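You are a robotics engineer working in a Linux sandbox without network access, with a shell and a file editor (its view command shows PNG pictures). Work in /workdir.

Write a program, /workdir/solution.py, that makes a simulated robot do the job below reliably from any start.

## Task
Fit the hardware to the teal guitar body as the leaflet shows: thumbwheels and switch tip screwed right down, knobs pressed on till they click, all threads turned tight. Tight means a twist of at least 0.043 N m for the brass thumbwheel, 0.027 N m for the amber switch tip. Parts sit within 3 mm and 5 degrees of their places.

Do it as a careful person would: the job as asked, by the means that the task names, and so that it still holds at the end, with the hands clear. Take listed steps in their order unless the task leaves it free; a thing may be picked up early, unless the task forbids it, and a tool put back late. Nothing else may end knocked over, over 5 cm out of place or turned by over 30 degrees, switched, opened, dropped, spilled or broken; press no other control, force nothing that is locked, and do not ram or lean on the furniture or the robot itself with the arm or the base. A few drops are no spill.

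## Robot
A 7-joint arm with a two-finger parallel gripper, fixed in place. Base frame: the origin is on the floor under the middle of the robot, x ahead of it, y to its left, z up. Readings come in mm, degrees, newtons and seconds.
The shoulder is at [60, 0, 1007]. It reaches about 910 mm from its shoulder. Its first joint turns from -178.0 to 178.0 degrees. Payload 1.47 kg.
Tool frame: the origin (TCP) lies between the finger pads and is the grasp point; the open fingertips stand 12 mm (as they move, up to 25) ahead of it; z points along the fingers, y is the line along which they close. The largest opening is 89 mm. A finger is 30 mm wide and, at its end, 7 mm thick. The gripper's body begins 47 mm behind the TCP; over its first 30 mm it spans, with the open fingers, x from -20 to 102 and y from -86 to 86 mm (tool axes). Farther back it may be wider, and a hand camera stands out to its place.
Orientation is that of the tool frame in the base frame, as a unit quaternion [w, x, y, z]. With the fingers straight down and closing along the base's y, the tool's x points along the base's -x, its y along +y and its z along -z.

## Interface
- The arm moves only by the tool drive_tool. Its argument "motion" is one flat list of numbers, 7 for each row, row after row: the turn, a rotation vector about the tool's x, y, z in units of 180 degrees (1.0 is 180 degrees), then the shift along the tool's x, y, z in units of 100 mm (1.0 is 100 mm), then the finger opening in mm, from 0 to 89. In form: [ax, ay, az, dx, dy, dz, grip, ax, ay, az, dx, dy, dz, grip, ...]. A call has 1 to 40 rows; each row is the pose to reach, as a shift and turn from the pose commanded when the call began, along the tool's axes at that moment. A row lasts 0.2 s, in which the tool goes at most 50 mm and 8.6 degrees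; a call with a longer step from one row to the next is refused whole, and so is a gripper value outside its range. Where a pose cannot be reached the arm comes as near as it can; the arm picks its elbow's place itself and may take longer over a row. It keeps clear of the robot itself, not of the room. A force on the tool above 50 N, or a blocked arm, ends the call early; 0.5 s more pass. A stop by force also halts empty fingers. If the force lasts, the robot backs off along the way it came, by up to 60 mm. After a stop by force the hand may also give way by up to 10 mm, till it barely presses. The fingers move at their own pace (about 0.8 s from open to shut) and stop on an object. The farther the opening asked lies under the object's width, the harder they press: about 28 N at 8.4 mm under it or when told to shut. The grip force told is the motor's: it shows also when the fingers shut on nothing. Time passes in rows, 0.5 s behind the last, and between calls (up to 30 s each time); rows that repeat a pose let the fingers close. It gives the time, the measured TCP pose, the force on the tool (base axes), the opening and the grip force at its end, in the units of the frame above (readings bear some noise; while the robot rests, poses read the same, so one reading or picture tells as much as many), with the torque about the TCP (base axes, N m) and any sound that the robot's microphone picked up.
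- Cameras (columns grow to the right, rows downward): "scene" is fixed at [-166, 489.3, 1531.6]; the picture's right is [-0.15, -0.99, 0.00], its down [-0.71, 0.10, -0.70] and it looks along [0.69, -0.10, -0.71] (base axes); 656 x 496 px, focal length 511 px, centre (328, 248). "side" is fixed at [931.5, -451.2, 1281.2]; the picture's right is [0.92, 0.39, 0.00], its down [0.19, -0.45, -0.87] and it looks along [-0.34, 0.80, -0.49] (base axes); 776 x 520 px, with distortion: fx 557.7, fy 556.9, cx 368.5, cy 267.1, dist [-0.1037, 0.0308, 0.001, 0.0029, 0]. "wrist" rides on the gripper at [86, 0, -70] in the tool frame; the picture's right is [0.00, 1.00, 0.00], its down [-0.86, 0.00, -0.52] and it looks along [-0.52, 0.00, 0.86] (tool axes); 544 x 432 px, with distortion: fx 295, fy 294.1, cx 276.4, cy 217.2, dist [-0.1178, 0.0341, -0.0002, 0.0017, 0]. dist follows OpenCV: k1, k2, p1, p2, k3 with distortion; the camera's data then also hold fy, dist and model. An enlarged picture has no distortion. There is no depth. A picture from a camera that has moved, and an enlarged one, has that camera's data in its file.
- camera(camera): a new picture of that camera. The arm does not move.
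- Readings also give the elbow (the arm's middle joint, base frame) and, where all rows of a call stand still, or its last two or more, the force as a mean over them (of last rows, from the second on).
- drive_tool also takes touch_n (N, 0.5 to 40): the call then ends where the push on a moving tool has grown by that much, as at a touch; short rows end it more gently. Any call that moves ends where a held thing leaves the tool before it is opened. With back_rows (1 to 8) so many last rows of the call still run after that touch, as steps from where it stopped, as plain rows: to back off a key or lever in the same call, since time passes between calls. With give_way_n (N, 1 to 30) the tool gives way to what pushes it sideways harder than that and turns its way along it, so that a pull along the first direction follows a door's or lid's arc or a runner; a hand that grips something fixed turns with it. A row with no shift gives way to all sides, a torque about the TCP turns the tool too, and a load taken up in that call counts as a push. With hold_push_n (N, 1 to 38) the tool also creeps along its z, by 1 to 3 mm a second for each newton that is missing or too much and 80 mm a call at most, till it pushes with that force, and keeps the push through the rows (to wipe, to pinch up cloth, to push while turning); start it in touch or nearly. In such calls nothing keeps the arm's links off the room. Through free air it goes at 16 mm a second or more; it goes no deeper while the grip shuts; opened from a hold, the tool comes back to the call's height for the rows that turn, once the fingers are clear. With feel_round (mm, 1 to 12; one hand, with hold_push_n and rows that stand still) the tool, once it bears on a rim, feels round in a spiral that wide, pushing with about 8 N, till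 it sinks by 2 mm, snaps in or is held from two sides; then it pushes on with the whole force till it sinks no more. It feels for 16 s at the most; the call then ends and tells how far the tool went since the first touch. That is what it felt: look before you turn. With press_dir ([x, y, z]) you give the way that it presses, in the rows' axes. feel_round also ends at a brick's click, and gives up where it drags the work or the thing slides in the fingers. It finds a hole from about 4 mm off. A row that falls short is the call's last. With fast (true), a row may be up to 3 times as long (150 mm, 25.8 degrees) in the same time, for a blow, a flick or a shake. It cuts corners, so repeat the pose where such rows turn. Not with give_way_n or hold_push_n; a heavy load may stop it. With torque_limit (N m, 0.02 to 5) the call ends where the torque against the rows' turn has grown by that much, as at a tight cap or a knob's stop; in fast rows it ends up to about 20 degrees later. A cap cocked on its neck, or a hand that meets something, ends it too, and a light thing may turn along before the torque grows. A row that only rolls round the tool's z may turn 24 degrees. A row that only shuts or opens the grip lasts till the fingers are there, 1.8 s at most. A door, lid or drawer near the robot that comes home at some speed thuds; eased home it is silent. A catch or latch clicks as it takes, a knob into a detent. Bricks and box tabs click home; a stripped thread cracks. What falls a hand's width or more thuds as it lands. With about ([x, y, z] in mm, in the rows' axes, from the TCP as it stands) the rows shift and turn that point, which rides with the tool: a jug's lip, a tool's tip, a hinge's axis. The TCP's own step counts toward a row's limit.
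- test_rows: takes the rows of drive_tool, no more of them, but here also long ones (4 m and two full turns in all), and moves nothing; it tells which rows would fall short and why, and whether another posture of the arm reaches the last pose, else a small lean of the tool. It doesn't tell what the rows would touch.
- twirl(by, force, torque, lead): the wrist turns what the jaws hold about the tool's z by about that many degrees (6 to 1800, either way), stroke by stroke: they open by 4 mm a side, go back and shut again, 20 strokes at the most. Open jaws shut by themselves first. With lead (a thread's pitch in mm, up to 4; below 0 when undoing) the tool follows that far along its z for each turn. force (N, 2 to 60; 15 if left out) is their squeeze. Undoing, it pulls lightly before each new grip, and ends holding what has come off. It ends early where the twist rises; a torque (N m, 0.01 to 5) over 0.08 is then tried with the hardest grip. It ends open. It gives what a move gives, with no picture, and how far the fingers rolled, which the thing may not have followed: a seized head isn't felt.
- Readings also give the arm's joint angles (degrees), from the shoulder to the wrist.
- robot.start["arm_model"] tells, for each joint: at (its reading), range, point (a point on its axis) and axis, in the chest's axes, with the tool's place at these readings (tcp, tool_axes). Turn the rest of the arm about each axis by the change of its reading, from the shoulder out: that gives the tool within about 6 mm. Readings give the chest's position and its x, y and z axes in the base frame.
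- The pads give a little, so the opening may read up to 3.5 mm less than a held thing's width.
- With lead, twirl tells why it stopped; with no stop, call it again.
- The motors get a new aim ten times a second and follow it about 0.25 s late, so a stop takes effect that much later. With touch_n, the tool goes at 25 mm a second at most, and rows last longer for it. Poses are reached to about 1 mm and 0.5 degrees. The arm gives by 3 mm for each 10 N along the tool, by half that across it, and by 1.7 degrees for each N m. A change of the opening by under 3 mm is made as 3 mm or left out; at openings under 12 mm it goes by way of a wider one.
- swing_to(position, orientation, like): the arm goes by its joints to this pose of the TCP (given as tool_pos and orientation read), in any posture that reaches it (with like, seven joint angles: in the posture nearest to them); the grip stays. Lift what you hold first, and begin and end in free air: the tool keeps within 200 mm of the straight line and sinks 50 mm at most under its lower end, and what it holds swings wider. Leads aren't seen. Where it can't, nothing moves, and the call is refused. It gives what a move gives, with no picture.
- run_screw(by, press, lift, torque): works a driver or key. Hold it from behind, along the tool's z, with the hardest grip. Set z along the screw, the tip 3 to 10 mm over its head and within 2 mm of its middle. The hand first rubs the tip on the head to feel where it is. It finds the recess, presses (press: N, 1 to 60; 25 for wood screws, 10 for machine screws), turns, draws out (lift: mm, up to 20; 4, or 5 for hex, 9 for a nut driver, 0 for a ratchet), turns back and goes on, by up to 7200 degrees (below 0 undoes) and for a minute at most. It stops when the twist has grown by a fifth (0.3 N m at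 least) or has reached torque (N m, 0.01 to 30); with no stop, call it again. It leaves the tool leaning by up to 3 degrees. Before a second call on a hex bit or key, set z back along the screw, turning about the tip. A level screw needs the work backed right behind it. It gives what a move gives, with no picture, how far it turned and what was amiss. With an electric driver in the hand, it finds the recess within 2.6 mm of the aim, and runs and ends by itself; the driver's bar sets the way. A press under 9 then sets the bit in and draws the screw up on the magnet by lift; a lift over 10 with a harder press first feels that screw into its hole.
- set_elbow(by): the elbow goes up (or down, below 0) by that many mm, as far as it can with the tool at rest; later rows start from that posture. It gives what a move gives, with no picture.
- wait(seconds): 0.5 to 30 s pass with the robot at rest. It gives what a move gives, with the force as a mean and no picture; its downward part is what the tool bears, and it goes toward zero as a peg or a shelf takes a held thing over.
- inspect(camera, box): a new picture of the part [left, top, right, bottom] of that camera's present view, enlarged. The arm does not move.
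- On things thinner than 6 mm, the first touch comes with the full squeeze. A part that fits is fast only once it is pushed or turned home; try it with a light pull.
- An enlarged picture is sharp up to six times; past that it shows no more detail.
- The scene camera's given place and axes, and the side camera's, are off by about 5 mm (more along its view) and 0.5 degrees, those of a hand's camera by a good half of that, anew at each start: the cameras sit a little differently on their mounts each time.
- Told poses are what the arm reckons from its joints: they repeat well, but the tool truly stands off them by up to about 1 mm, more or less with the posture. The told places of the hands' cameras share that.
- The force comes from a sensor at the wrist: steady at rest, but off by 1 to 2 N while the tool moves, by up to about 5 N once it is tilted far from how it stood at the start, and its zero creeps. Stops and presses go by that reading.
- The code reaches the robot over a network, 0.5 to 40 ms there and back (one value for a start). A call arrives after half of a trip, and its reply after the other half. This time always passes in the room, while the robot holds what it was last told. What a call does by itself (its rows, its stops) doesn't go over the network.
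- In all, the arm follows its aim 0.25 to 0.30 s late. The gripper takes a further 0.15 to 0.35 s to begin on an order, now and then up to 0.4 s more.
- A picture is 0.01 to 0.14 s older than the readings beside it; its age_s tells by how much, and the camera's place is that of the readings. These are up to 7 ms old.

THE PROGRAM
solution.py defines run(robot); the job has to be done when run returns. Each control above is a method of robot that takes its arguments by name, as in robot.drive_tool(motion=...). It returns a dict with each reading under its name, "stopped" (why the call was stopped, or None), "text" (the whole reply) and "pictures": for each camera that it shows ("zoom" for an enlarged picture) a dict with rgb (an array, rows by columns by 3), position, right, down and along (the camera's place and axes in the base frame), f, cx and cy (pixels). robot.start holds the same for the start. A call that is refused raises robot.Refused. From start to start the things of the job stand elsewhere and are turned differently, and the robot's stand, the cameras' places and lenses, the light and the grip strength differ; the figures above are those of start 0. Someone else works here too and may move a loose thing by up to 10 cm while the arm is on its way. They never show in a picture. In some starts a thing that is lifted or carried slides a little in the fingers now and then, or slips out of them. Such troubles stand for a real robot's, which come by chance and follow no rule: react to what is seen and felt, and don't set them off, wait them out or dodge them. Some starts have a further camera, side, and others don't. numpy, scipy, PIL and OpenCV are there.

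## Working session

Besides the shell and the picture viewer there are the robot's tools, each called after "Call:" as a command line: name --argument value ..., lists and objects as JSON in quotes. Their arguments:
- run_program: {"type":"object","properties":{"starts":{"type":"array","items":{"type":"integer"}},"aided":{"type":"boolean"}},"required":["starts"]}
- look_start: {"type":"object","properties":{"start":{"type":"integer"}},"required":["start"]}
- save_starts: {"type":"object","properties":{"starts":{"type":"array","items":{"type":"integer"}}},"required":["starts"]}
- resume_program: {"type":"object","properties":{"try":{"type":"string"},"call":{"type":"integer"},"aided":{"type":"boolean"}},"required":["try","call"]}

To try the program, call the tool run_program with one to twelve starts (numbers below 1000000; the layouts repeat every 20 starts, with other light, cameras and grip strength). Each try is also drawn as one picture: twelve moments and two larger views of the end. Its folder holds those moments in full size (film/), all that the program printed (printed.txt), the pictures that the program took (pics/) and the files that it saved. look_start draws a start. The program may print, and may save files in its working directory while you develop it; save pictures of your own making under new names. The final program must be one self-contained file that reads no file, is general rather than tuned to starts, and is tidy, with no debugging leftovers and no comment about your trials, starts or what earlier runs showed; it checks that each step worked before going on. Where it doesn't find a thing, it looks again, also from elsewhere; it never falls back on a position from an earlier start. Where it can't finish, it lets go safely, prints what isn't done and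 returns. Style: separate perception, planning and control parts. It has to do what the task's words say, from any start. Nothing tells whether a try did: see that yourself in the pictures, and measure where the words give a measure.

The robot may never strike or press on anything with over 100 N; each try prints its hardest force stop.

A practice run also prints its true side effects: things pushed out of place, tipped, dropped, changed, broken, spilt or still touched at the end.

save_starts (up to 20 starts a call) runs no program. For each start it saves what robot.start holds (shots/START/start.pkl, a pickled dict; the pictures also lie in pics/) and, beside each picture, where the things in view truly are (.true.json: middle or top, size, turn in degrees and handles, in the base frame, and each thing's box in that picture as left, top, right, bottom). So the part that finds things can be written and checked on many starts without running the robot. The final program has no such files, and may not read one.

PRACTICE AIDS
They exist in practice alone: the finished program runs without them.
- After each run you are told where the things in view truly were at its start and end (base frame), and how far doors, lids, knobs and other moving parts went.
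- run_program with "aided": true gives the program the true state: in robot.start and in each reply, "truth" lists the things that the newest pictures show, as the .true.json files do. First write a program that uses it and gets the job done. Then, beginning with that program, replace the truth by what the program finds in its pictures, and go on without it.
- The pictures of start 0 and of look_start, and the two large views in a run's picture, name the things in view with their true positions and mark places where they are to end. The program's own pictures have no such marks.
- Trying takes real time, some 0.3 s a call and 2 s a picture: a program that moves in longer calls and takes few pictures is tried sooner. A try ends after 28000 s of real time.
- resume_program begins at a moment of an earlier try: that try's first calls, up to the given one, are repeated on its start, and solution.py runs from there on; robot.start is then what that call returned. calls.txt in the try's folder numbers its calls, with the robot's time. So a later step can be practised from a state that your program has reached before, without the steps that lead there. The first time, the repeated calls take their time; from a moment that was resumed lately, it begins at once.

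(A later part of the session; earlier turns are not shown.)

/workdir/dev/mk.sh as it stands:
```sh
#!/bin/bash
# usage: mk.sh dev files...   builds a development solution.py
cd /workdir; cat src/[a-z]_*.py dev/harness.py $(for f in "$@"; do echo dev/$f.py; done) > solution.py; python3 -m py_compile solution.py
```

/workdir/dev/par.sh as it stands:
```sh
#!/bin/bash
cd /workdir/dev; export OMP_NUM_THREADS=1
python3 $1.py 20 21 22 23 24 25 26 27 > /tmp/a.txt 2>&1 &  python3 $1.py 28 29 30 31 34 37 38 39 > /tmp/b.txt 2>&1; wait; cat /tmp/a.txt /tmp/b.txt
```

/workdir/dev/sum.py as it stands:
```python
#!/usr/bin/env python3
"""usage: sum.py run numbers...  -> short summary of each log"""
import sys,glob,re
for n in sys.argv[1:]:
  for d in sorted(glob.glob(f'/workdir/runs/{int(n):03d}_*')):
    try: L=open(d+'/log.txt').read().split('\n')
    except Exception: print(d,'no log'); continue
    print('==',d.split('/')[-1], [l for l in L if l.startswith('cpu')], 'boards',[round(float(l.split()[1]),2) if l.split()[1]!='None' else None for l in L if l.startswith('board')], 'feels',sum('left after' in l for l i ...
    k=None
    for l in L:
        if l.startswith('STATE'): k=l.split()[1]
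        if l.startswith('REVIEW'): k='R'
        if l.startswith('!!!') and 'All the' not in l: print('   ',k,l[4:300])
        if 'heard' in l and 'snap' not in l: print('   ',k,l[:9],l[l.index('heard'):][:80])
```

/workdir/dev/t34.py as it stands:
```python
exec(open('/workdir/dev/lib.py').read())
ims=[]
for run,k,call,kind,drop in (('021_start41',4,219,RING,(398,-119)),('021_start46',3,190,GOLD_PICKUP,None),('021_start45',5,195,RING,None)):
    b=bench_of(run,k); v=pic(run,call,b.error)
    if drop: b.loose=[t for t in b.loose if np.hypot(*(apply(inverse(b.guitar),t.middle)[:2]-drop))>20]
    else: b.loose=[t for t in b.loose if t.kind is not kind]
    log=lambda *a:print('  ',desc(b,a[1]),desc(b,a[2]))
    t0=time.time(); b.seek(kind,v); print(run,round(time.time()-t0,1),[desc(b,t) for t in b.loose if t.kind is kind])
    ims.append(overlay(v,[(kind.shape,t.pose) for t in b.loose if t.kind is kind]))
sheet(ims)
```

```bash
cd /workdir && (timeout 550 bash -c 'dev/par.sh t21; dev/par.sh t22 | cut -c1-260; dev/par.sh t35 | cut -c1-200; cd dev; python3 t34.py | grep -v "^  "') 2>&1
```

```text
20 29s []
21 24s ['FALSE switch tip 0.59 [ 307. -346.  746.]', 'FALSE switch tip 0.61 [ 298. -348.  746.]']
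22 32s []
23 33s []
24 28s []
25 28s []
26 29s []
27 32s []
28 27s []
29 27s []
30 36s []
31 32s []
34 34s []
37 28s []
38 36s []
39 32s []
20 pick w70 f12.0 c2.7 o82/82 p42/42 r-25/-103 2s | ring STAGED w10 f0.0 c4.6 o22/15 p15/15 r-1/91 2s | plat w32 f-1.0 c2.7 o44/44 p0/0 r-66/-86 0s
21 plat w32 f-1.0 c2.5 o44/44 p0/0 r-35/-75 0s | tip STAGED w12 f-8.5 c0.8 o24/24 p0/0 r-51/-117 5s
22 pick w70 f12.0 c2.0 o82/82 p5/15 r47/88 1s | plat w32 f-1.0 c2.5 o44/44 p0/0 r-45/-68 0s | tip STAGED w12 f-8.5 c0.6 o24/24 p0/0 r-20/63 5s
23 plat w32 f-1.0 c2.7 o44/44 p0/0 r-50/-87 0s
24 thum w20 f-3.0 c0.8 o32/32 p0/0 r5/5 0s | thum w20 f-3.0 c0.8 o32/32 p0/0 r-5/3 0s | pick w38 f15.0 c0.8 o50/50 p0/0 r-44/-19 0s | pick w38 f15.0 c0.8 o50/50 p0/0 r-18/-30 0s | ring w47 f0.0 c1.3 o59/59 p7/0 r72/-19 0s | ring w47 f1.5 c1.5 o59/59 p0/0 r-53/
25 plat w32 f-1.0 c2.7 o44/44 p0/0 r-65/84 0s | tip STAGED w12 f-8.5 c0.8 o24/24 p0/0 r7/-117 4s
26 tail STAGED w18 f7.5 c1.4 o30/30 p3/0 r14/62 0s | plat w32 f-1.0 c2.7 o44/44 p0/0 r-73/84 0s | tip STAGED w12 f-8.5 c0.9 o24/24 p1/0 r64/-117 5s
27 plat w32 f-1.0 c2.6 o44/44 p0/0 r-66/-87 0s
28 plat w32 f-1.0 c2.6 o44/44 p0/0 r-57/84 0s | tip STAGED w12 f-8.5 c0.6 o24/24 p0/0 r35/63 5s
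29 plat w32 f-1.0 c2.6 o44/44 p0/0 r-49/-79 0s
30 plat w32 f-1.0 c2.6 o44/44 p0/0 r-49/-79 0s
31 plat w32 f-1.0 c2.6 o44/44 p0/0 r-48/-87 0s
34 pick w70 f12.0 c1.9 o82/82 p15/15 r40/68 1s | plat w32 f-1.0 c2.6 o44/44 p0/0 r-63/86 0s
37 plat w32 f-1.0 c2.6 o44/44 p0/0 r-54/-85 0s | knob w20 f-5.1 c4.5 o32/32 p55/36 r134/-30 10s
38 plat w32 f-1.0 c2.6 o44/44 p0/0 r-53/-80 0s | knob STAGED w20 f-1.0 c1.1 o32/32 p1/0 r-50/-117 7s
39 plat w32 f-1.0 c2.6 o44/44 p0/0 r-49/-76 0s | tip STAGED w12 f-8.5 c0.6 o24/24 p0/0 r40/63 4s
20 12r up5 s38 a4 c10 x0 | 12r up0 s33 a8 c10 x0 | 12r up0 s38 a6 c10 x0 | 14r up2 s28 a8 c9 x0 | 9r up0 s37 a1 c10 x0 | 11r up0 s37 a4 c10 x0
21 9r up5 s38 a5 c10 x0 | 11r up0 s37 a2 c10 x0 | 15r up0 s38 a7 c10 x0 | 13r up2 s36 a8 c9 x0 | 10r up0 s38 a1 c10 x0 | 10r up0 s38 a4 c10 x0
22 12r up5 s38 a3 c10 x0 | 11r up0 s38 a1 c10 x0 | 15r up0 s34 a8 c10 x0 | 13r up2 s31 a8 c9 x0 | 10r up0 s38 a0 c10 x0 | 10r up0 s38 a4 c10 x0
23 13r up5 s37 a4 c10 x0 | 12r up0 s37 a5 c10 x0 | 16r up0 s38 a2 c10 x0 | 14r up2 s32 a8 c9 x0 | 10r up0 s38 a0 c10 x0 | 9r up0 s37 a7 c10 x0
24 12r up5 s38 a5 c10 x0 | 12r up0 s37 a0 c10 x0 | 21r up0 s29 a8 c11 x0 | 14r up2 s33 a8 c9 x0 | 25r up2 s19 a8 c10 x0 | 11r up0 s37 a7 c10 x0
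25 13r up5 s38 a5 c10 x0 | 15r up0 s34 a8 c10 x0 | 11r up0 s38 a2 c10 x0 | 14r up2 s31 a8 c9 x0 | 26r up0 s14 a8 c10 x0 | 11r up0 s37 a3 c10 x0
26 13r up5 s31 a3 c10 x0 | 14r up0 s36 a8 c10 x0 | 12r up0 s37 a0 c10 x0 | 14r up2 s31 a8 c9 x0 | 26r up0 s14 a8 c10 x0 | 10r up0 s36 a2 c10 x0
27 12r up5 s38 a4 c10 x0 | 12r up0 s38 a6 c10 x0 | 12r up0 s38 a0 c10 x0 | 15r up2 s31 a8 c9 x0 | 9r up0 s37 a1 c10 x0 | 10r up0 s37 a4 c10 x0
28 10r up5 s38 a2 c10 x0 | 14r up0 s31 a8 c10 x0 | 12r up0 s37 a0 c10 x0 | 14r up2 s32 a8 c9 x0 | 25r up0 s15 a8 c10 x0 | 10r up0 s38 a4 c10 x0
29 12r up5 s38 a4 c10 x0 | 12r up0 s37 a6 c10 x0 | 15r up0 s38 a8 c10 x0 | 14r up2 s30 a8 c9 x0 | 10r up0 s37 a0 c10 x0 | 12r up0 s38 a3 c10 x0
30 12r up5 s37 a4 c10 x0 | 12r up0 s37 a2 c10 x0 | 13r up0 s32 a1 c10 x0 | 13r up2 s36 a8 c9 x0 | 10r up0 s37 a0 c10 x0 | 10r up0 s37 a2 c10 x0
31 12r up5 s37 a3 c10 x0 | 12r up0 s37 a6 c10 x0 | 16r up0 s36 a7 c10 x0 | 12r up2 s37 a8 c9 x0 | 10r up0 s37 a1 c10 x0 | 11r up0 s37 a3 c10 x0
34 12r up5 s38 a4 c10 x0 | 11r up0 s38 a3 c10 x0 | 16r up0 s38 a7 c10 x0 | 14r up2 s34 a8 c9 x0 | 25r up2 s20 a8 c10 x0 | 10r up0 s38 a4 c10 x0
37 12r up5 s37 a4 c10 x0 | 12r up0 s37 a1 c10 x0 | 12r up0 s38 a2 c10 x0 | 14r up2 s32 a8 c9 x0 | 10r up0 s37 a0 c10 x0 | 10r up0 s38 a4 c10 x0
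38 10r up5 s38 a5 c10 x0 | 12r up0 s38 a0 c10 x0 | 12r up0 s38 a2 c10 x0 | 16r up2 s34 a8 c9 x0 | 10r up0 s37 a0 c10 x0 | 10r up0 s37 a2 c10 x0
39 10r up5 s38 a5 c10 x0 | 12r up0 s37 a0 c10 x0 | 15r up0 s38 a0 c10 x0 | 14r up2 s32 a8 c9 x0 | 10r up0 s37 a0 c10 x0 | 10r up0 s36 a4 c10 x0
021_start41 6.7 ['pickup ring(306.8,-101.2,-30.2 t0 s0.79)', 'pickup ring(5.0,-13.2,16.1 t17 s0.90)']
021_start46 8.3 ['gold pickup(87.0,-7.9,2.2 t3 s0.84)']
021_start45 6.4 ['pickup ring(277.0,-105.4,-30.5 t1 s0.76)']
```

```bash
cd /workdir && dev/mk.sh && rm -rf src_v3 && cp -r src src_v3
```

```text
(no output)
```

Call:
run_program --starts '[62,63,64,65,66,67,68,69,70,71,72,73]' --aided true

```text
start 62: the program ran to its end; ended at 830 s after 466 calls; force stops 0; side effects: none; picture: runs/031_start62/film.png
truly, at the start (base frame, mm): teal guitar body middle [343.0, 389.0, 773.0], turned -42.0 degrees; black bridge pickup middle [557.0, 230.0, 761.0], turned -51.0 degrees; cream pickup ring middle [506.0, 144.0, 752.0], turned -42.0 degrees; gold neck pickup middle [716.0, 179.0, 758.0], turned -32.0 degrees; cream pickup ring middle [602.0, 112.0, 752.0], turned 35.0 degrees; six-saddle bridge middle [160.0, 669.0, 755.0], turned 45.0 degrees; black tailpiece middle [192.0, 701.0, 754.0], turned 45.0 degrees; white control plate middle [56.0, 566.0, 757.0], turned -45.0 degrees; brass thumbwheel middle [100.0, 666.0, 757.0], turned -45.0 degrees; black dome knob middle [56.0, 643.0, 757.0], turned -45.0 degrees; brass thumbwheel middle [157.0, 610.0, 757.0], turned -45.0 degrees; black dome knob middle [95.0, 604.0, 757.0], turned -45.0 degrees; amber switch tip middle [142.0, 557.0, 754.0], turned 94.0 degrees; pickup board middle [576.0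, 162.0, 744.0], turned -42.0 degrees
truly, at the end (base frame, mm): teal guitar body middle [343.0, 388.0, 773.0], turned -42.0 degrees; black bridge pickup middle [333.0, 398.0, 783.0], turned -42.0 degrees; cream pickup ring middle [396.0, 340.0, 786.0], turned -42.0 degrees; gold neck pickup middle [396.0, 340.0, 783.0], turned -42.0 degrees; cream pickup ring middle [333.0, 398.0, 786.0], turned 138.0 degrees; six-saddle bridge middle [294.0, 433.0, 798.0], turned -42.0 degrees; black tailpiece middle [258.0, 466.0, 791.0], turned -42.0 degrees; white control plate middle [203.0, 373.0, 784.0], turned -43.0 degrees; brass thumbwheel middle [319.0, 460.0, 789.0], turned -72.0 degrees; black dome knob middle [166.0, 407.0, 795.0], turned -57.0 degrees; brass thumbwheel middle [269.0, 405.0, 789.0], turned -51.0 degrees; black dome knob middle [203.0, 373.0, 795.0], turned -72.0 degrees; amber switch tip middle [240.0, 340.0, 799.0], turned 21.0 degrees; hardware board middle [119.0, 629.0, 750.0], turned -45.0 degrees; pickup board middle [576.0, 162.0, 744.0], turned -42.0 degrees; guitar hardware leaflet middle [639.0, 648.0, 873.0], turned -41.0 degrees
Trying again: the part slipped out of the fingers.
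All the hardware is fitted.

start 63: the program ran to its end; ended at 868 s after 459 calls; force stops 0; side effects: none; picture: runs/031_start63/film.png
truly, at the start (base frame, mm): teal guitar body middle [428.0, 258.0, 773.0], turned -45.0 degrees; black bridge pickup middle [696.0, 140.0, 761.0], turned -86.0 degrees; cream pickup ring middle [556.0, 5.0, 752.0], turned 105.0 degrees; gold neck pickup middle [783.0, 52.0, 761.0], turned -17.0 degrees; cream pickup ring middle [624.0, -109.0, 751.0], turned 154.0 degrees; six-saddle bridge middle [217.0, 519.0, 755.0], turned 43.0 degrees; black tailpiece middle [237.0, 573.0, 754.0], turned 70.0 degrees; white control plate middle [111.0, 419.0, 757.0], turned -47.0 degrees; brass thumbwheel middle [158.0, 518.0, 757.0], turned -47.0 degrees; black dome knob middle [112.0, 496.0, 757.0], turned -47.0 degrees; brass thumbwheel middle [213.0, 459.0, 757.0], turned -47.0 degrees; black dome knob middle [160.0, 439.0, 757.0], turned 71.0 degrees; amber switch tip middle [188.0, 416.0, 757.0], turned -47.0 degrees; pickup board middle [658.0, 21.0, 744.0], turned -45.0 degrees
truly, at the end (base frame, mm): teal guitar body middle [427.0, 257.0, 773.0], turned -45.0 degrees; black bridge pickup middle [417.0, 267.0, 783.0], turned -46.0 degrees; cream pickup ring middle [478.0, 206.0, 786.0], turned 135.0 degrees; gold neck pickup middle [478.0, 207.0, 783.0], turned -45.0 degrees; cream pickup ring middle [417.0, 267.0, 786.0], turned 134.0 degrees; six-saddle bridge middle [380.0, 304.0, 798.0], turned -45.0 degrees; black tailpiece middle [345.0, 340.0, 791.0], turned -45.0 degrees; white control plate middle [286.0, 249.0, 784.0], turned -45.0 degrees; brass thumbwheel middle [406.0, 330.0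, 789.0], turned -70.0 degrees; black dome knob middle [286.0, 249.0, 795.0], turned -92.0 degrees; brass thumbwheel middle [354.0, 278.0, 789.0], turned -77.0 degrees; black dome knob middle [251.0, 285.0, 795.0], turned 55.0 degrees; amber switch tip middle [322.0, 214.0, 799.0], turned -107.0 degrees; hardware board middle [177.0, 480.0, 750.0], turned -47.0 degrees; guitar hardware leaflet middle [693.0, 463.0, 873.0], turned -54.0 degrees; pickup board middle [658.0, 21.0, 744.0], turned -45.0 degrees
Trying again: the part slipped out of the fingers.
All the hardware is fitted.

start 64: the program ran to its end; ended at 771 s after 443 calls; force stops 0; side effects: none; picture: runs/031_start64/film.png
truly, at the start (base frame, mm): teal guitar body middle [421.0, -123.0, 773.0], turned -88.0 degrees; black bridge pickup middle [490.0, -410.0, 761.0], turned -90.0 degrees; cream pickup ring middle [370.0, -410.0, 752.0], turned -90.0 degrees; gold neck pickup middle [536.0, -487.0, 761.0], turned 63.0 degrees; cream pickup ring middle [311.0, -531.0, 750.0], turned -47.0 degrees; six-saddle bridge middle [478.0, 219.0, 755.0], turned 3.0 degrees; black tailpiece middle [524.0, 222.0, 754.0], turned 3.0 degrees; white control plate middle [332.0, 212.0, 757.0], turned -87.0 degrees; brass thumbwheel middle [432.0, 257.0, 757.0], turned -87.0 degrees; black dome knob middle [383.0, 269.0, 757.0], turned -87.0 degrees; brass thumbwheel middle [436.0, 177.0, 757.0], turned -87.0 degrees; black dome knob middle [386.0, 215.0, 757.0], turned -87.0 degrees; amber switch tip middle [389.0, 160.0, 757.0], turned -87.0 degrees; hardware board middle [422.0, 216.0, 750.0], turned -87.0 degrees
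truly, at the end (base frame, mm): teal guitar body middle [419.0, -124.0, 773.0], turned -88.0 degrees; black bridge pickup middle [418.0, -109.0, 783.0], turned -88.0 degrees; cream pickup ring middle [421.0, -193.0, 786.0], turned -88.0 degrees; gold neck pickup middle [421.0, -194.0, 783.0], turned 92.0 degrees; cream pickup ring middle [418.0, -109.0, 786.0], turned 92.0 degrees; six-saddle bridge middle [416.0, -58.0, 798.0], turned -88.0 degrees; black tailpiece middle [415.0, -8.0, 791.0], turned -88.0 degrees; white control plate middle [311.0, -33.0, 784.0], turned 92.0 degrees; brass thumbwheel middle [453.0, -57.0, 789.0], turned -126.0 degrees; black dome knob middle [309.0, 16.0, 795.0], turned -78.0 degrees; brass thumbwheel middle [379.0, -59.0, 789.0], turned -125.0 degrees; black dome knob middle [310.0, -34.0, 795.0], turned -131.0 degrees; amber switch tip middle [312.0, -84.0, 799.0], turned -130.0 degrees; hardware board middle [422.0, 217.0, 750.0], turned -87.0 degrees; guitar hardware leaflet middle [794.0, -158.0, 873.0], turned -84.0 degrees; pickup board middle [430.0, -450.0, 744.0], turned -90.0 degrees
Trying again: the knob is no longer where it was.
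All the hardware is fitted.

start 65: the program ran to its end; ended at 839 s after 478 calls; force stops 0; side effects: none; picture: runs/031_start65/film.png
truly, at the start (base frame, mm): teal guitar body middle [463.0, 223.0, 773.0], turned -45.0 degrees; black bridge pickup middle [759.0, 64.0, 761.0], turned -139.0 degrees; cream pickup ring middle [576.0, -39.0, 752.0], turned -27.0 degrees; gold neck pickup middle [820.0, 11.0, 761.0], turned -32.0 degrees; cream pickup ring middle [736.0, -51.0, 752.0], turned -22.0 degrees; six-saddle bridge middle [253.0, 487.0, 755.0], turned 50.0 degrees; black tailpiece middle [282.0, 522.0, 754.0], turned 50.0 degrees; white control plate middle [159.0, 375.0, 757.0], turned -40.0 degrees; brass thumbwheel middle [194.0, 479.0, 757.0], turned -40.0 degrees; black dome knob middle [151.0, 452.0, 757.0], turned -40.0 degrees; brass thumbwheel middle [255.0, 428.0, 757.0], turned -40.0 degrees; black dome knob middle [194.0, 417.0, 757.0], turned -40.0 degrees; amber switch tip middle [237.0, 371.0, 754.0], turned -124.0 degrees; hardware board middle [217.0, 444.0, 750.0], turned -40.0 degrees
truly, at the end (base frame, mm): teal guitar body middle [463.0, 223.0, 773.0], turned -45.0 degrees; black bridge pickup middle [452.0, 232.0, 783.0], turned -45.0 degrees; cream pickup ring middle [452.0, 232.0, 786.0], turned -45.0 degrees; gold neck pickup middle [513.0, 173.0, 783.0], turned -45.0 degrees; cream pickup ring middle [512.0, 172.0, 786.0], turned -45.0 degrees; six-saddle bridge middle [416.0, 269.0, 798.0], turned -45.0 degrees; black tailpiece middle [381.0, 304.0, 791.0], turned -45.0 degrees; white control plate middle [323.0, 214.0, 784.0], turned 135.0 degrees; brass thumbwheel middle [390.0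, 243.0, 789.0], turned -97.0 degrees; black dome knob middle [322.0, 214.0, 795.0], turned -70.0 degrees; brass thumbwheel middle [442.0, 295.0, 789.0], turned -58.0 degrees; black dome knob middle [287.0, 250.0, 795.0], turned -70.0 degrees; amber switch tip middle [358.0, 179.0, 799.0], turned 71.0 degrees; hardware board middle [217.0, 444.0, 750.0], turned -40.0 degrees; guitar hardware leaflet middle [746.0, 456.0, 873.0], turned -58.0 degrees; pickup board middle [693.0, -14.0, 744.0], turned -45.0 degrees
All the hardware is fitted.

start 66: the program ran to its end; ended at 844 s after 490 calls; force stops 0; side effects: none; picture: runs/031_start66/film.png
truly, at the start (base frame, mm): teal guitar body middle [528.0, 284.0, 773.0], turned -44.0 degrees; black bridge pickup middle [758.0, 135.0, 761.0], turned -135.0 degrees; cream pickup ring middle [695.0, 50.0, 752.0], turned -47.0 degrees; gold neck pickup middle [837.0, 74.0, 761.0], turned -47.0 degrees; cream pickup ring middle [750.0, -8.0, 752.0], turned -47.0 degrees; six-saddle bridge middle [327.0, 555.0, 755.0], turned 51.0 degrees; black tailpiece middle [400.0, 505.0, 752.0], turned 132.0 degrees; white control plate middle [236.0, 441.0, 757.0], turned -39.0 degrees; brass thumbwheel middle [268.0, 545.0, 757.0], turned -39.0 degrees; black dome knob middle [227.0, 517.0, 757.0], turned -39.0 degrees; brass thumbwheel middle [331.0, 495.0, 757.0], turned -39.0 degrees; black dome knob middle [270.0, 483.0, 757.0], turned -39.0 degrees; amber switch tip middle [336.0, 445.0, 754.0], turned -125.0 degrees; hardware board middle [292.0, 511.0, 750.0], turned -39.0 degrees
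truly, at the end (base frame, mm): teal guitar body middle [528.0, 282.0, 773.0], turned -44.0 degrees; black bridge pickup middle [517.0, 292.0, 783.0], turned -44.0 degrees; cream pickup ring middle [516.0, 293.0, 786.0], turned -44.0 degrees; gold neck pickup middle [579.0, 233.0, 783.0], turned -44.0 degrees; cream pickup ring middle [579.0, 233.0, 786.0], turned -44.0 degrees; six-saddle bridge middle [480.0, 329.0, 798.0], turned -44.0 degrees; black tailpiece middle [444.0, 363.0, 791.0], turned 136.0 degrees; white control plate middle [387.0, 272.0, 784.0], turned 136.0 degrees; brass thumbwheel middle [506.0, 355.0, 789.0], turned -67.0 degrees; black dome knob middle [351.0, 307.0, 795.0], turned -68.0 degrees; brass thumbwheel middle [454.0, 301.0, 789.0], turned -37.0 degrees; black dome knob middle [387.0, 272.0, 795.0], turned -53.0 degrees; amber switch tip middle [423.0, 237.0, 799.0], turned 72.0 degrees; hardware board middle [292.0, 511.0, 750.0], turned -39.0 degrees; guitar hardware leaflet middle [816.0, 524.0, 873.0], turned -50.0 degrees; pickup board middle [766.0, 62.0, 744.0], turned -47.0 degrees
All the hardware is fitted.

start 67: the program ran to its end; ended at 769 s after 445 calls; force stops 0; side effects: none; picture: runs/031_start67/film.png
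truly, at the start (base frame, mm): teal guitar body middle [463.0, 294.0, 773.0], turned -45.0 degrees; black bridge pickup middle [742.0, 167.0, 761.0], turned -98.0 degrees; cream pickup ring middle [622.0, 43.0, 752.0], turned -45.0 degrees; gold neck pickup middle [786.0, 81.0, 761.0], turned 139.0 degrees; cream pickup ring middle [676.0, -47.0, 752.0], turned -168.0 degrees; six-saddle bridge middle [259.0, 566.0, 755.0], turned 52.0 degrees; black tailpiece middle [287.0, 602.0, 754.0], turned 52.0 degrees; white control plate middle [170.0, 450.0, 757.0], turned -38.0 degrees; brass thumbwheel middle [200.0, 555.0, 757.0], turned -38.0 degrees; black dome knob middle [159.0, 527.0, 757.0], turned -38.0 degrees; brass thumbwheel middle [264.0, 506.0, 757.0], turned -38.0 degrees; black dome knob middle [203.0, 493.0, 757.0], turned -38.0 degrees; amber switch tip middle [246.0, 459.0, 757.0], turned -38.0 degrees; hardware board middle [225.0, 521.0, 750.0], turned -38.0 degrees
truly, at the end (base frame, mm): teal guitar body middle [463.0, 291.0, 773.0], turned -45.0 degrees; black bridge pickup middle [453.0, 301.0, 783.0], turned -45.0 degrees; cream pickup ring middle [454.0, 301.0, 786.0], turned -45.0 degrees; gold neck pickup middle [513.0, 242.0, 783.0], turned 135.0 degrees; cream pickup ring middle [512.0, 242.0, 786.0], turned -45.0 degrees; six-saddle bridge middle [417.0, 338.0, 798.0], turned -45.0 degrees; black tailpiece middle [380.0, 373.0, 791.0], turned -45.0 degrees; white control plate middle [322.0, 284.0, 784.0], turned -45.0 degrees; brass thumbwheel middle [442.0, 364.0, 789.0], turned -68.0 degrees; black dome knob middle [287.0, 319.0, 795.0], turned -52.0 degrees; brass thumbwheel middle [390.0, 312.0, 789.0], turned -68.0 degrees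; black dome knob middle [322.0, 284.0, 795.0], turned -68.0 degrees; amber switch tip middle [357.0, 248.0, 799.0], turned -67.0 degrees; guitar hardware leaflet middle [720.0, 503.0, 873.0], turned -61.0 degrees; hardware board middle [225.0, 521.0, 750.0], turned -38.0 degrees; pickup board middle [693.0, 57.0, 744.0], turned -45.0 degrees
All the hardware is fitted.

start 68: the program ran to its end; ended at 774 s after 433 calls; force stops 0; side effects: none; picture: runs/031_start68/film.png
truly, at the start (base frame, mm): teal guitar body middle [453.0, 211.0, 773.0], turned -45.0 degrees; black bridge pickup middle [707.0, 80.0, 761.0], turned 44.0 degrees; cream pickup ring middle [618.0, -23.0, 752.0], turned -48.0 degrees; gold neck pickup middle [766.0, -34.0, 761.0], turned -90.0 degrees; cream pickup ring middle [664.0, -102.0, 752.0], turned 118.0 degrees; six-saddle bridge middle [250.0, 485.0, 755.0], turned 44.0 degrees; black tailpiece middle [283.0, 517.0, 754.0], turned 44.0 degrees; white control plate middle [146.0, 383.0, 757.0], turned -46.0 degrees; brass thumbwheel middle [191.0, 483.0, 757.0], turned -46.0 degrees; black dome knob middle [131.0, 471.0, 757.0], turned -52.0 degrees; brass thumbwheel middle [247.0, 426.0, 757.0], turned -46.0 degrees; black dome knob middle [184.0, 421.0, 757.0], turned -46.0 degrees; amber switch tip middle [238.0, 369.0, 754.0], turned 36.0 degrees; hardware board middle [210.0, 446.0, 750.0], turned -46.0 degrees
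truly, at the end (base frame, mm): teal guitar body middle [452.0, 210.0, 773.0], turned -45.0 degrees; black bridge pickup middle [442.0, 220.0, 783.0], turned 135.0 degrees; cream pickup ring middle [442.0, 220.0, 786.0], turned -45.0 degrees; gold neck pickup middle [503.0, 160.0, 783.0], turned -45.0 degrees; cream pickup ring middle [502.0, 160.0, 786.0], turned 135.0 degrees; six-saddle bridge middle [406.0, 257.0, 798.0], turned -45.0 degrees; black tailpiece middle [371.0, 293.0, 791.0], turned -46.0 degrees; white control plate middle [311.0, 203.0, 784.0], turned 135.0 degrees; brass thumbwheel middle [432.0, 283.0, 789.0], turned -74.0 degrees; black dome knob middle [276.0, 238.0, 795.0], turned -82.0 degrees; brass thumbwheel middle [380.0, 231.0, 789.0], turned -85.0 degrees; black dome knob middle [312.0, 203.0, 795.0], turned -75.0 degrees; amber switch tip middle [347.0, 167.0, 799.0], turned 19.0 degrees; hardware board middle [210.0, 446.0, 750.0], turned -46.0 degrees; pickup board middle [689.0, -13.0, 744.0], turned -48.0 degrees; guitar hardware leaflet middle [755.0, 457.0, 873.0], turned -42.0 degrees
All the hardware is fitted.

start 69: the program ran to its end; ended at 760 s after 445 calls; force stops 0; side effects: none; picture: runs/031_start69/film.png
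truly, at the start (base frame, mm): teal guitar body middle [392.0, 294.0, 773.0], turned -45.0 degrees; black bridge pickup middle [641.0, 155.0, 761.0], turned 86.0 degrees; cream pickup ring middle [546.0, 40.0, 752.0], turned -47.0 degrees; gold neck pickup middle [680.0, 15.0, 761.0], turned -84.0 degrees; cream pickup ring middle [615.0, -39.0, 752.0], turned -142.0 degrees; six-saddle bridge middle [195.0, 563.0, 755.0], turned 45.0 degrees; black tailpiece middle [264.0, 528.0, 754.0], turned -45.0 degrees; white control plate middle [92.0, 460.0, 757.0], turned -45.0 degrees; brass thumbwheel middle [136.0, 560.0, 757.0], turned -45.0 degrees; black dome knob middle [91.0, 537.0, 757.0], turned -45.0 degrees; brass thumbwheel middle [192.0, 503.0, 757.0], turned -45.0 degrees; black dome knob middle [130.0, 498.0, 757.0], turned -45.0 degrees; amber switch tip middle [169.0, 459.0, 757.0], turned -45.0 degrees; pickup board middle [617.0, 51.0, 744.0], turned -47.0 degrees
truly, at the end (base frame, mm): teal guitar body middle [392.0, 293.0, 773.0], turned -45.0 degrees; black bridge pickup middle [382.0, 302.0, 783.0], turned 135.0 degrees; cream pickup ring middle [382.0, 302.0, 786.0], turned -45.0 degrees; gold neck pickup middle [442.0, 243.0, 783.0], turned -45.0 degrees; cream pickup ring middle [443.0, 244.0, 786.0], turned -45.0 degrees; six-saddle bridge middle [346.0, 339.0, 798.0], turned -45.0 degrees; black tailpiece middle [310.0, 375.0, 791.0], turned -45.0 degrees; white control plate middle [251.0, 285.0, 784.0], turned -45.0 degrees; brass thumbwheel middle [319.0, 313.0, 789.0], turned -81.0 degrees; black dome knob middle [251.0, 285.0, 795.0], turned -74.0 degrees; brass thumbwheel middle [371.0, 366.0, 789.0], turned -112.0 degrees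; black dome knob middle [216.0, 320.0, 795.0], turned -58.0 degrees; amber switch tip middle [287.0, 250.0, 799.0], turned -73.0 degrees; guitar hardware leaflet middle [642.0, 506.0, 873.0], turned -42.0 degrees; hardware board middle [156.0, 524.0, 750.0], turned -45.0 degrees; pickup board middle [617.0, 51.0, 744.0], turned -47.0 degrees
Trying again: the fingers did not close on the part as they should.
All the hardware is fitted.

start 70: the program ran to its end; ended at 767 s after 442 calls; force stops 0; side effects: none; picture: runs/031_start70/film.png
truly, at the start (base frame, mm): teal guitar body middle [392.0, 294.0, 773.0], turned -45.0 degrees; black bridge pickup middle [643.0, 202.0, 758.0], turned -45.0 degrees; cream pickup ring middle [522.0, 43.0, 751.0], turned 137.0 degrees; gold neck pickup middle [762.0, 75.0, 760.0], turned 103.0 degrees; cream pickup ring middle [669.0, 12.0, 752.0], turned 7.0 degrees; six-saddle bridge middle [148.0, 624.0, 755.0], turned -139.0 degrees; black tailpiece middle [228.0, 595.0, 754.0], turned 45.0 degrees; white control plate middle [92.0, 460.0, 757.0], turned -45.0 degrees; brass thumbwheel middle [136.0, 560.0, 757.0], turned -45.0 degrees; black dome knob middle [91.0, 537.0, 757.0], turned -45.0 degrees; brass thumbwheel middle [192.0, 503.0, 757.0], turned -45.0 degrees; black dome knob middle [130.0, 498.0, 757.0], turned -45.0 degrees; amber switch tip middle [169.0, 459.0, 757.0], turned -45.0 degrees; hardware board middle [155.0, 523.0, 750.0], turned -45.0 degrees
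truly, at the end (base frame, mm): teal guitar body middle [392.0, 292.0, 773.0], turned -45.0 degrees; black bridge pickup middle [382.0, 302.0, 783.0], turned -45.0 degrees; cream pickup ring middle [382.0, 302.0, 786.0], turned 135.0 degrees; gold neck pickup middle [442.0, 243.0, 783.0], turned 135.0 degrees; cream pickup ring middle [442.0, 243.0, 786.0], turned 135.0 degrees; six-saddle bridge middle [345.0, 339.0, 798.0], turned 135.0 degrees; black tailpiece middle [309.0, 374.0, 791.0], turned -44.0 degrees; white control plate middle [251.0, 284.0, 784.0], turned -45.0 degrees; brass thumbwheel middle [371.0, 365.0, 789.0], turned -66.0 degrees; black dome knob middle [215.0, 319.0, 795.0], turned -74.0 degrees; brass thumbwheel middle [319.0, 313.0, 789.0], turned -88.0 degrees; black dome knob middle [251.0, 284.0, 795.0], turned -59.0 degrees; amber switch tip middle [287.0, 249.0, 799.0], turned -73.0 degrees; hardware board middle [156.0, 523.0, 750.0], turned -45.0 degrees; guitar hardware leaflet middle [653.0, 544.0, 873.0], turned -33.0 degrees; pickup board middle [635.0, 66.0, 744.0], turned -44.0 degrees
Trying again: the fingers did not close on the part as they should.
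All the hardware is fitted.

start 71: the program ran to its end; ended at 800 s after 463 calls; force stops 0; side effects: none; picture: runs/031_start71/film.png
truly, at the start (base frame, mm): teal guitar body middle [464.0, 361.0, 773.0], turned -41.0 degrees; black bridge pickup middle [701.0, 172.0, 761.0], turned 10.0 degrees; cream pickup ring middle [619.0, 93.0, 752.0], turned 27.0 degrees; gold neck pickup middle [800.0, 129.0, 761.0], turned 20.0 degrees; cream pickup ring middle [743.0, 61.0, 752.0], turned -135.0 degrees; six-saddle bridge middle [267.0, 633.0, 755.0], turned 39.0 degrees; black tailpiece middle [303.0, 662.0, 754.0], turned 39.0 degrees; white control plate middle [153.0, 542.0, 757.0], turned -51.0 degrees; brass thumbwheel middle [208.0, 637.0, 757.0], turned -51.0 degrees; black dome knob middle [161.0, 619.0, 757.0], turned -51.0 degrees; brass thumbwheel middle [258.0, 575.0, 757.0], turned -51.0 degrees; black dome knob middle [195.0, 576.0, 757.0], turned -51.0 degrees; amber switch tip middle [230.0, 533.0, 757.0], turned -51.0 degrees; hardware board middle [223.0, 598.0, 750.0], turned -51.0 degrees
truly, at the end (base frame, mm): teal guitar body middle [463.0, 359.0, 773.0], turned -41.0 degrees; black bridge pickup middle [452.0, 369.0, 783.0], turned -41.0 degrees; cream pickup ring middle [518.0, 313.0, 786.0], turned 139.0 degrees; gold neck pickup middle [518.0, 313.0, 783.0], turned -41.0 degrees; cream pickup ring middle [452.0, 368.0, 786.0], turned -41.0 degrees; six-saddle bridge middle [413.0, 402.0, 798.0], turned -40.0 degrees; black tailpiece middle [376.0, 435.0, 791.0], turned -40.0 degrees; white control plate middle [323.0, 341.0, 784.0], turned -41.0 degrees; brass thumbwheel middle [389.0, 374.0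, 789.0], turned -72.0 degrees; black dome knob middle [286.0, 373.0, 795.0], turned -61.0 degrees; brass thumbwheel middle [437.0, 431.0, 789.0], turned -73.0 degrees; black dome knob middle [324.0, 341.0, 795.0], turned -71.0 degrees; amber switch tip middle [362.0, 308.0, 799.0], turned -75.0 degrees; hardware board middle [224.0, 598.0, 750.0], turned -51.0 degrees; guitar hardware leaflet middle [759.0, 586.0, 873.0], turned -46.0 degrees; pickup board middle [693.0, 127.0, 744.0], turned -45.0 degrees
Trying again: the black pickup is no longer where it was.
All the hardware is fitted.

start 72: the program ran to its end; ended at 784 s after 477 calls; force stops 0; side effects: none; picture: runs/031_start72/film.png
truly, at the start (base frame, mm): teal guitar body middle [428.0, 39.0, 773.0], turned -93.0 degrees; black bridge pickup middle [488.0, -252.0, 761.0], turned 93.0 degrees; cream pickup ring middle [376.0, -267.0, 752.0], turned -95.0 degrees; gold neck pickup middle [517.0, -368.0, 761.0], turned -56.0 degrees; cream pickup ring middle [356.0, -357.0, 752.0], turned -61.0 degrees; six-saddle bridge middle [467.0, 365.0, 755.0], turned 2.0 degrees; black tailpiece middle [513.0, 366.0, 754.0], turned 2.0 degrees; white control plate middle [321.0, 359.0, 757.0], turned -88.0 degrees; brass thumbwheel middle [422.0, 403.0, 757.0], turned -88.0 degrees; black dome knob middle [373.0, 416.0, 757.0], turned -88.0 degrees; brass thumbwheel middle [425.0, 323.0, 757.0], turned -88.0 degrees; black dome knob middle [375.0, 361.0, 757.0], turned -88.0 degrees; amber switch tip middle [377.0, 306.0, 757.0], turned -88.0 degrees; hardware board middle [411.0, 363.0, 750.0], turned -88.0 degrees
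truly, at the end (base frame, mm): teal guitar body middle [427.0, 38.0, 773.0], turned -93.0 degrees; black bridge pickup middle [427.0, 52.0, 783.0], turned 87.0 degrees; cream pickup ring middle [423.0, -33.0, 786.0], turned -92.0 degrees; gold neck pickup middle [423.0, -33.0, 783.0], turned -92.0 degrees; cream pickup ring middle [427.0, 52.0, 786.0], turned -93.0 degrees; six-saddle bridge middle [431.0, 104.0, 798.0], turned -93.0 degrees; black tailpiece middle [434.0, 155.0, 791.0], turned -93.0 degrees; white control plate middle [327.0, 138.0, 784.0], turned -93.0 degrees; brass thumbwheel middle [468.0, 102.0, 789.0], turned -120.0 degrees; black dome knob middle [330.0, 188.0, 795.0], turned -111.0 degrees; brass thumbwheel middle [394.0, 106.0, 789.0], turned -122.0 degrees; black dome knob middle [327.0, 138.0, 795.0], turned -106.0 degrees; amber switch tip middle [325.0, 88.0, 800.0], turned -117.0 degrees; hardware board middle [412.0, 362.0, 750.0], turned -88.0 degrees; guitar hardware leaflet middle [775.0, 13.0, 873.0], turned -72.0 degrees; pickup board middle [433.0, -312.0, 744.0], turned -95.0 degrees
Trying again: the part slipped out of the fingers.
All the hardware is fitted.

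start 73: the program ran to its end; ended at 2496 s after 818 calls; force stops 0; side effects: none; picture: runs/031_start73/film.png
truly, at the start (base frame, mm): teal guitar body middle [414.0, -6.0, 773.0], turned -91.0 degrees; black bridge pickup middle [506.0, -275.0, 761.0], turned -83.0 degrees; cream pickup ring middle [370.0, -310.0, 752.0], turned -90.0 degrees; gold neck pickup middle [474.0, -354.0, 761.0], turned -157.0 degrees; cream pickup ring middle [339.0, -413.0, 752.0], turned -6.0 degrees; six-saddle bridge middle [489.0, 317.0, 755.0], turned -2.0 degrees; black tailpiece middle [535.0, 315.0, 754.0], turned -2.0 degrees; white control plate middle [343.0, 322.0, 757.0], turned -92.0 degrees; brass thumbwheel middle [446.0, 359.0, 757.0], turned -92.0 degrees; black dome knob middle [386.0, 375.0, 757.0], turned 77.0 degrees; brass thumbwheel middle [443.0, 279.0, 757.0], turned -92.0 degrees; black dome knob middle [397.0, 320.0, 757.0], turned -92.0 degrees; amber switch tip middle [411.0, 248.0, 754.0], turned 157.0 degrees; hardware board middle [433.0, 319.0, 750.0], turned -92.0 degrees; guitar hardware leaflet middle [810.0, -43.0, 873.0], turned -75.0 degrees
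truly, at the end (base frame, mm): teal guitar body middle [413.0, -6.0, 773.0], turned -90.0 degrees; black bridge pickup middle [414.0, 8.0, 783.0], turned -90.0 degrees; cream pickup ring middle [414.0, 8.0, 786.0], turned -90.0 degrees; gold neck pickup middle [413.0, -77.0, 783.0], turned -91.0 degrees; cream pickup ring middle [413.0, -77.0, 786.0], turned 89.0 degrees; six-saddle bridge middle [414.0, 60.0, 798.0], turned -90.0 degrees; black tailpiece middle [492.0, 214.0, 749.0], turned -89.0 degrees; white control plate middle [342.0, 323.0, 757.0], turned -92.0 degrees; brass thumbwheel middle [450.0, 60.0, 789.0], turned -123.0 degrees; black dome knob middle [385.0, 375.0, 757.0], turned 77.0 degrees; brass thumbwheel middle [376.0, 60.0, 789.0], turned -105.0 degrees; black dome knob middle [396.0, 321.0, 757.0], turned -92.0 degrees; amber switch tip middle [410.0, 247.0, 754.0], turned -110.0 degrees; pickup board middle [430.0, -350.0, 744.0], turned -90.0 degrees
Trying again: the part slipped out of the fingers.
Trying again: no tailpiece is to be seen.
Trying again: no tailpiece is to be seen.
Trying again: no tailpiece is to be seen.
Trying again: no tailpiece is to be seen.
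Trying again: no tailpiece is to be seen.
Trying again: no tailpiece is to be seen.
Trying again: no tailpiece is to be seen.
Trying again: no tailpiece is to be seen.
Trying again: no tailpiece is to be seen.
Trying again: no tailpiece is to be seen.
Trying again: no tailpiece is to be seen.
Trying again: no tailpiece is to be seen.
Trying again: no tailpiece is to be seen.
Stopped: the tailpiece could not be fitted.
Not done: tailpiece, control plate, switch tip, knob, knob.
```

```bash
cd /workdir; python3 dev/sum.py 031 | cut -c1-220; grep -n '!!!' runs/031_start73/log.txt | head -3
```

```text
== 031_start62 ['cpu 126'] boards [0.76, 0.99] feels 0 rounds 6 staged 1
    8 Trying again: the part slipped out of the fingers. @ 300
== 031_start63 ['cpu 147'] boards [0.72, 0.93] feels 1 rounds 12 staged 0
    6 Trying again: the part slipped out of the fingers. @ 247
== 031_start64 ['cpu 61'] boards [0.94, 0.99] feels 2 rounds 1 staged 0
    11 Trying again: the knob is no longer where it was. @ 385
== 031_start65 ['cpu 73'] boards [0.74, 1.0] feels 2 rounds 0 staged 1
== 031_start66 ['cpu 76'] boards [0.93, 0.9] feels 1 rounds 0 staged 2
== 031_start67 ['cpu 61'] boards [0.86, 1.0] feels 3 rounds 0 staged 0
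== 031_start68 ['cpu 76'] boards [0.74, 0.93] feels 1 rounds 0 staged 1
== 031_start69 ['cpu 60'] boards [0.73, 0.84] feels 1 rounds 1 staged 0
    9 Trying again: the fingers did not close on the part as they should. @ 305
== 031_start70 ['cpu 65'] boards [0.77, 0.97] feels 0 rounds 1 staged 0
    3 Trying again: the fingers did not close on the part as they should. @ 152
== 031_start71 ['cpu 71'] boards [0.9, 0.99] feels 4 rounds 1 staged 0
    2 Trying again: the black pickup is no longer where it was. @ 135
== 031_start72 ['cpu 62'] boards [0.77, 1.0] feels 1 rounds 1 staged 0
    10 Trying again: the part slipped out of the fingers. @ 380
== 031_start73 ['cpu 1334'] boards [0.84, 0.96] feels 0 rounds 205 staged 0
    7 Trying again: the part slipped out of the fingers. @ 254
    7 Trying again: no tailpiece is to be seen. @ 298
    7 Trying again: no tailpiece is to be seen. @ 338
    7 Trying again: no tailpiece is to be seen. @ 400
    7 Trying again: no tailpiece is to be seen. @ 438
    7 Trying again: no tailpiece is to be seen. @ 485
    7 Trying again: no tailpiece is to be seen. @ 526
    7 Trying again: no tailpiece is to be seen. @ 567
    7 Trying again: no tailpiece is to be seen. @ 606
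    7 Trying again: no tailpiece is to be seen. @ 665
    7 Trying again: no tailpiece is to be seen. @ 702
    7 Trying again: no tailpiece is to be seen. @ 736
    7 Trying again: no tailpiece is to be seen. @ 773
    7 Trying again: no tailpiece is to be seen. @ 817
    7 Stopped: the tailpiece could not be fitted. @ 817
    7 Not done: tailpiece, control plate, switch tip, knob, knob. @ 818
556:!!! Trying again: the part slipped out of the fingers. @ 254
759:!!! Trying again: no tailpiece is to be seen. @ 298
949:!!! Trying again: no tailpiece is to be seen. @ 338
```

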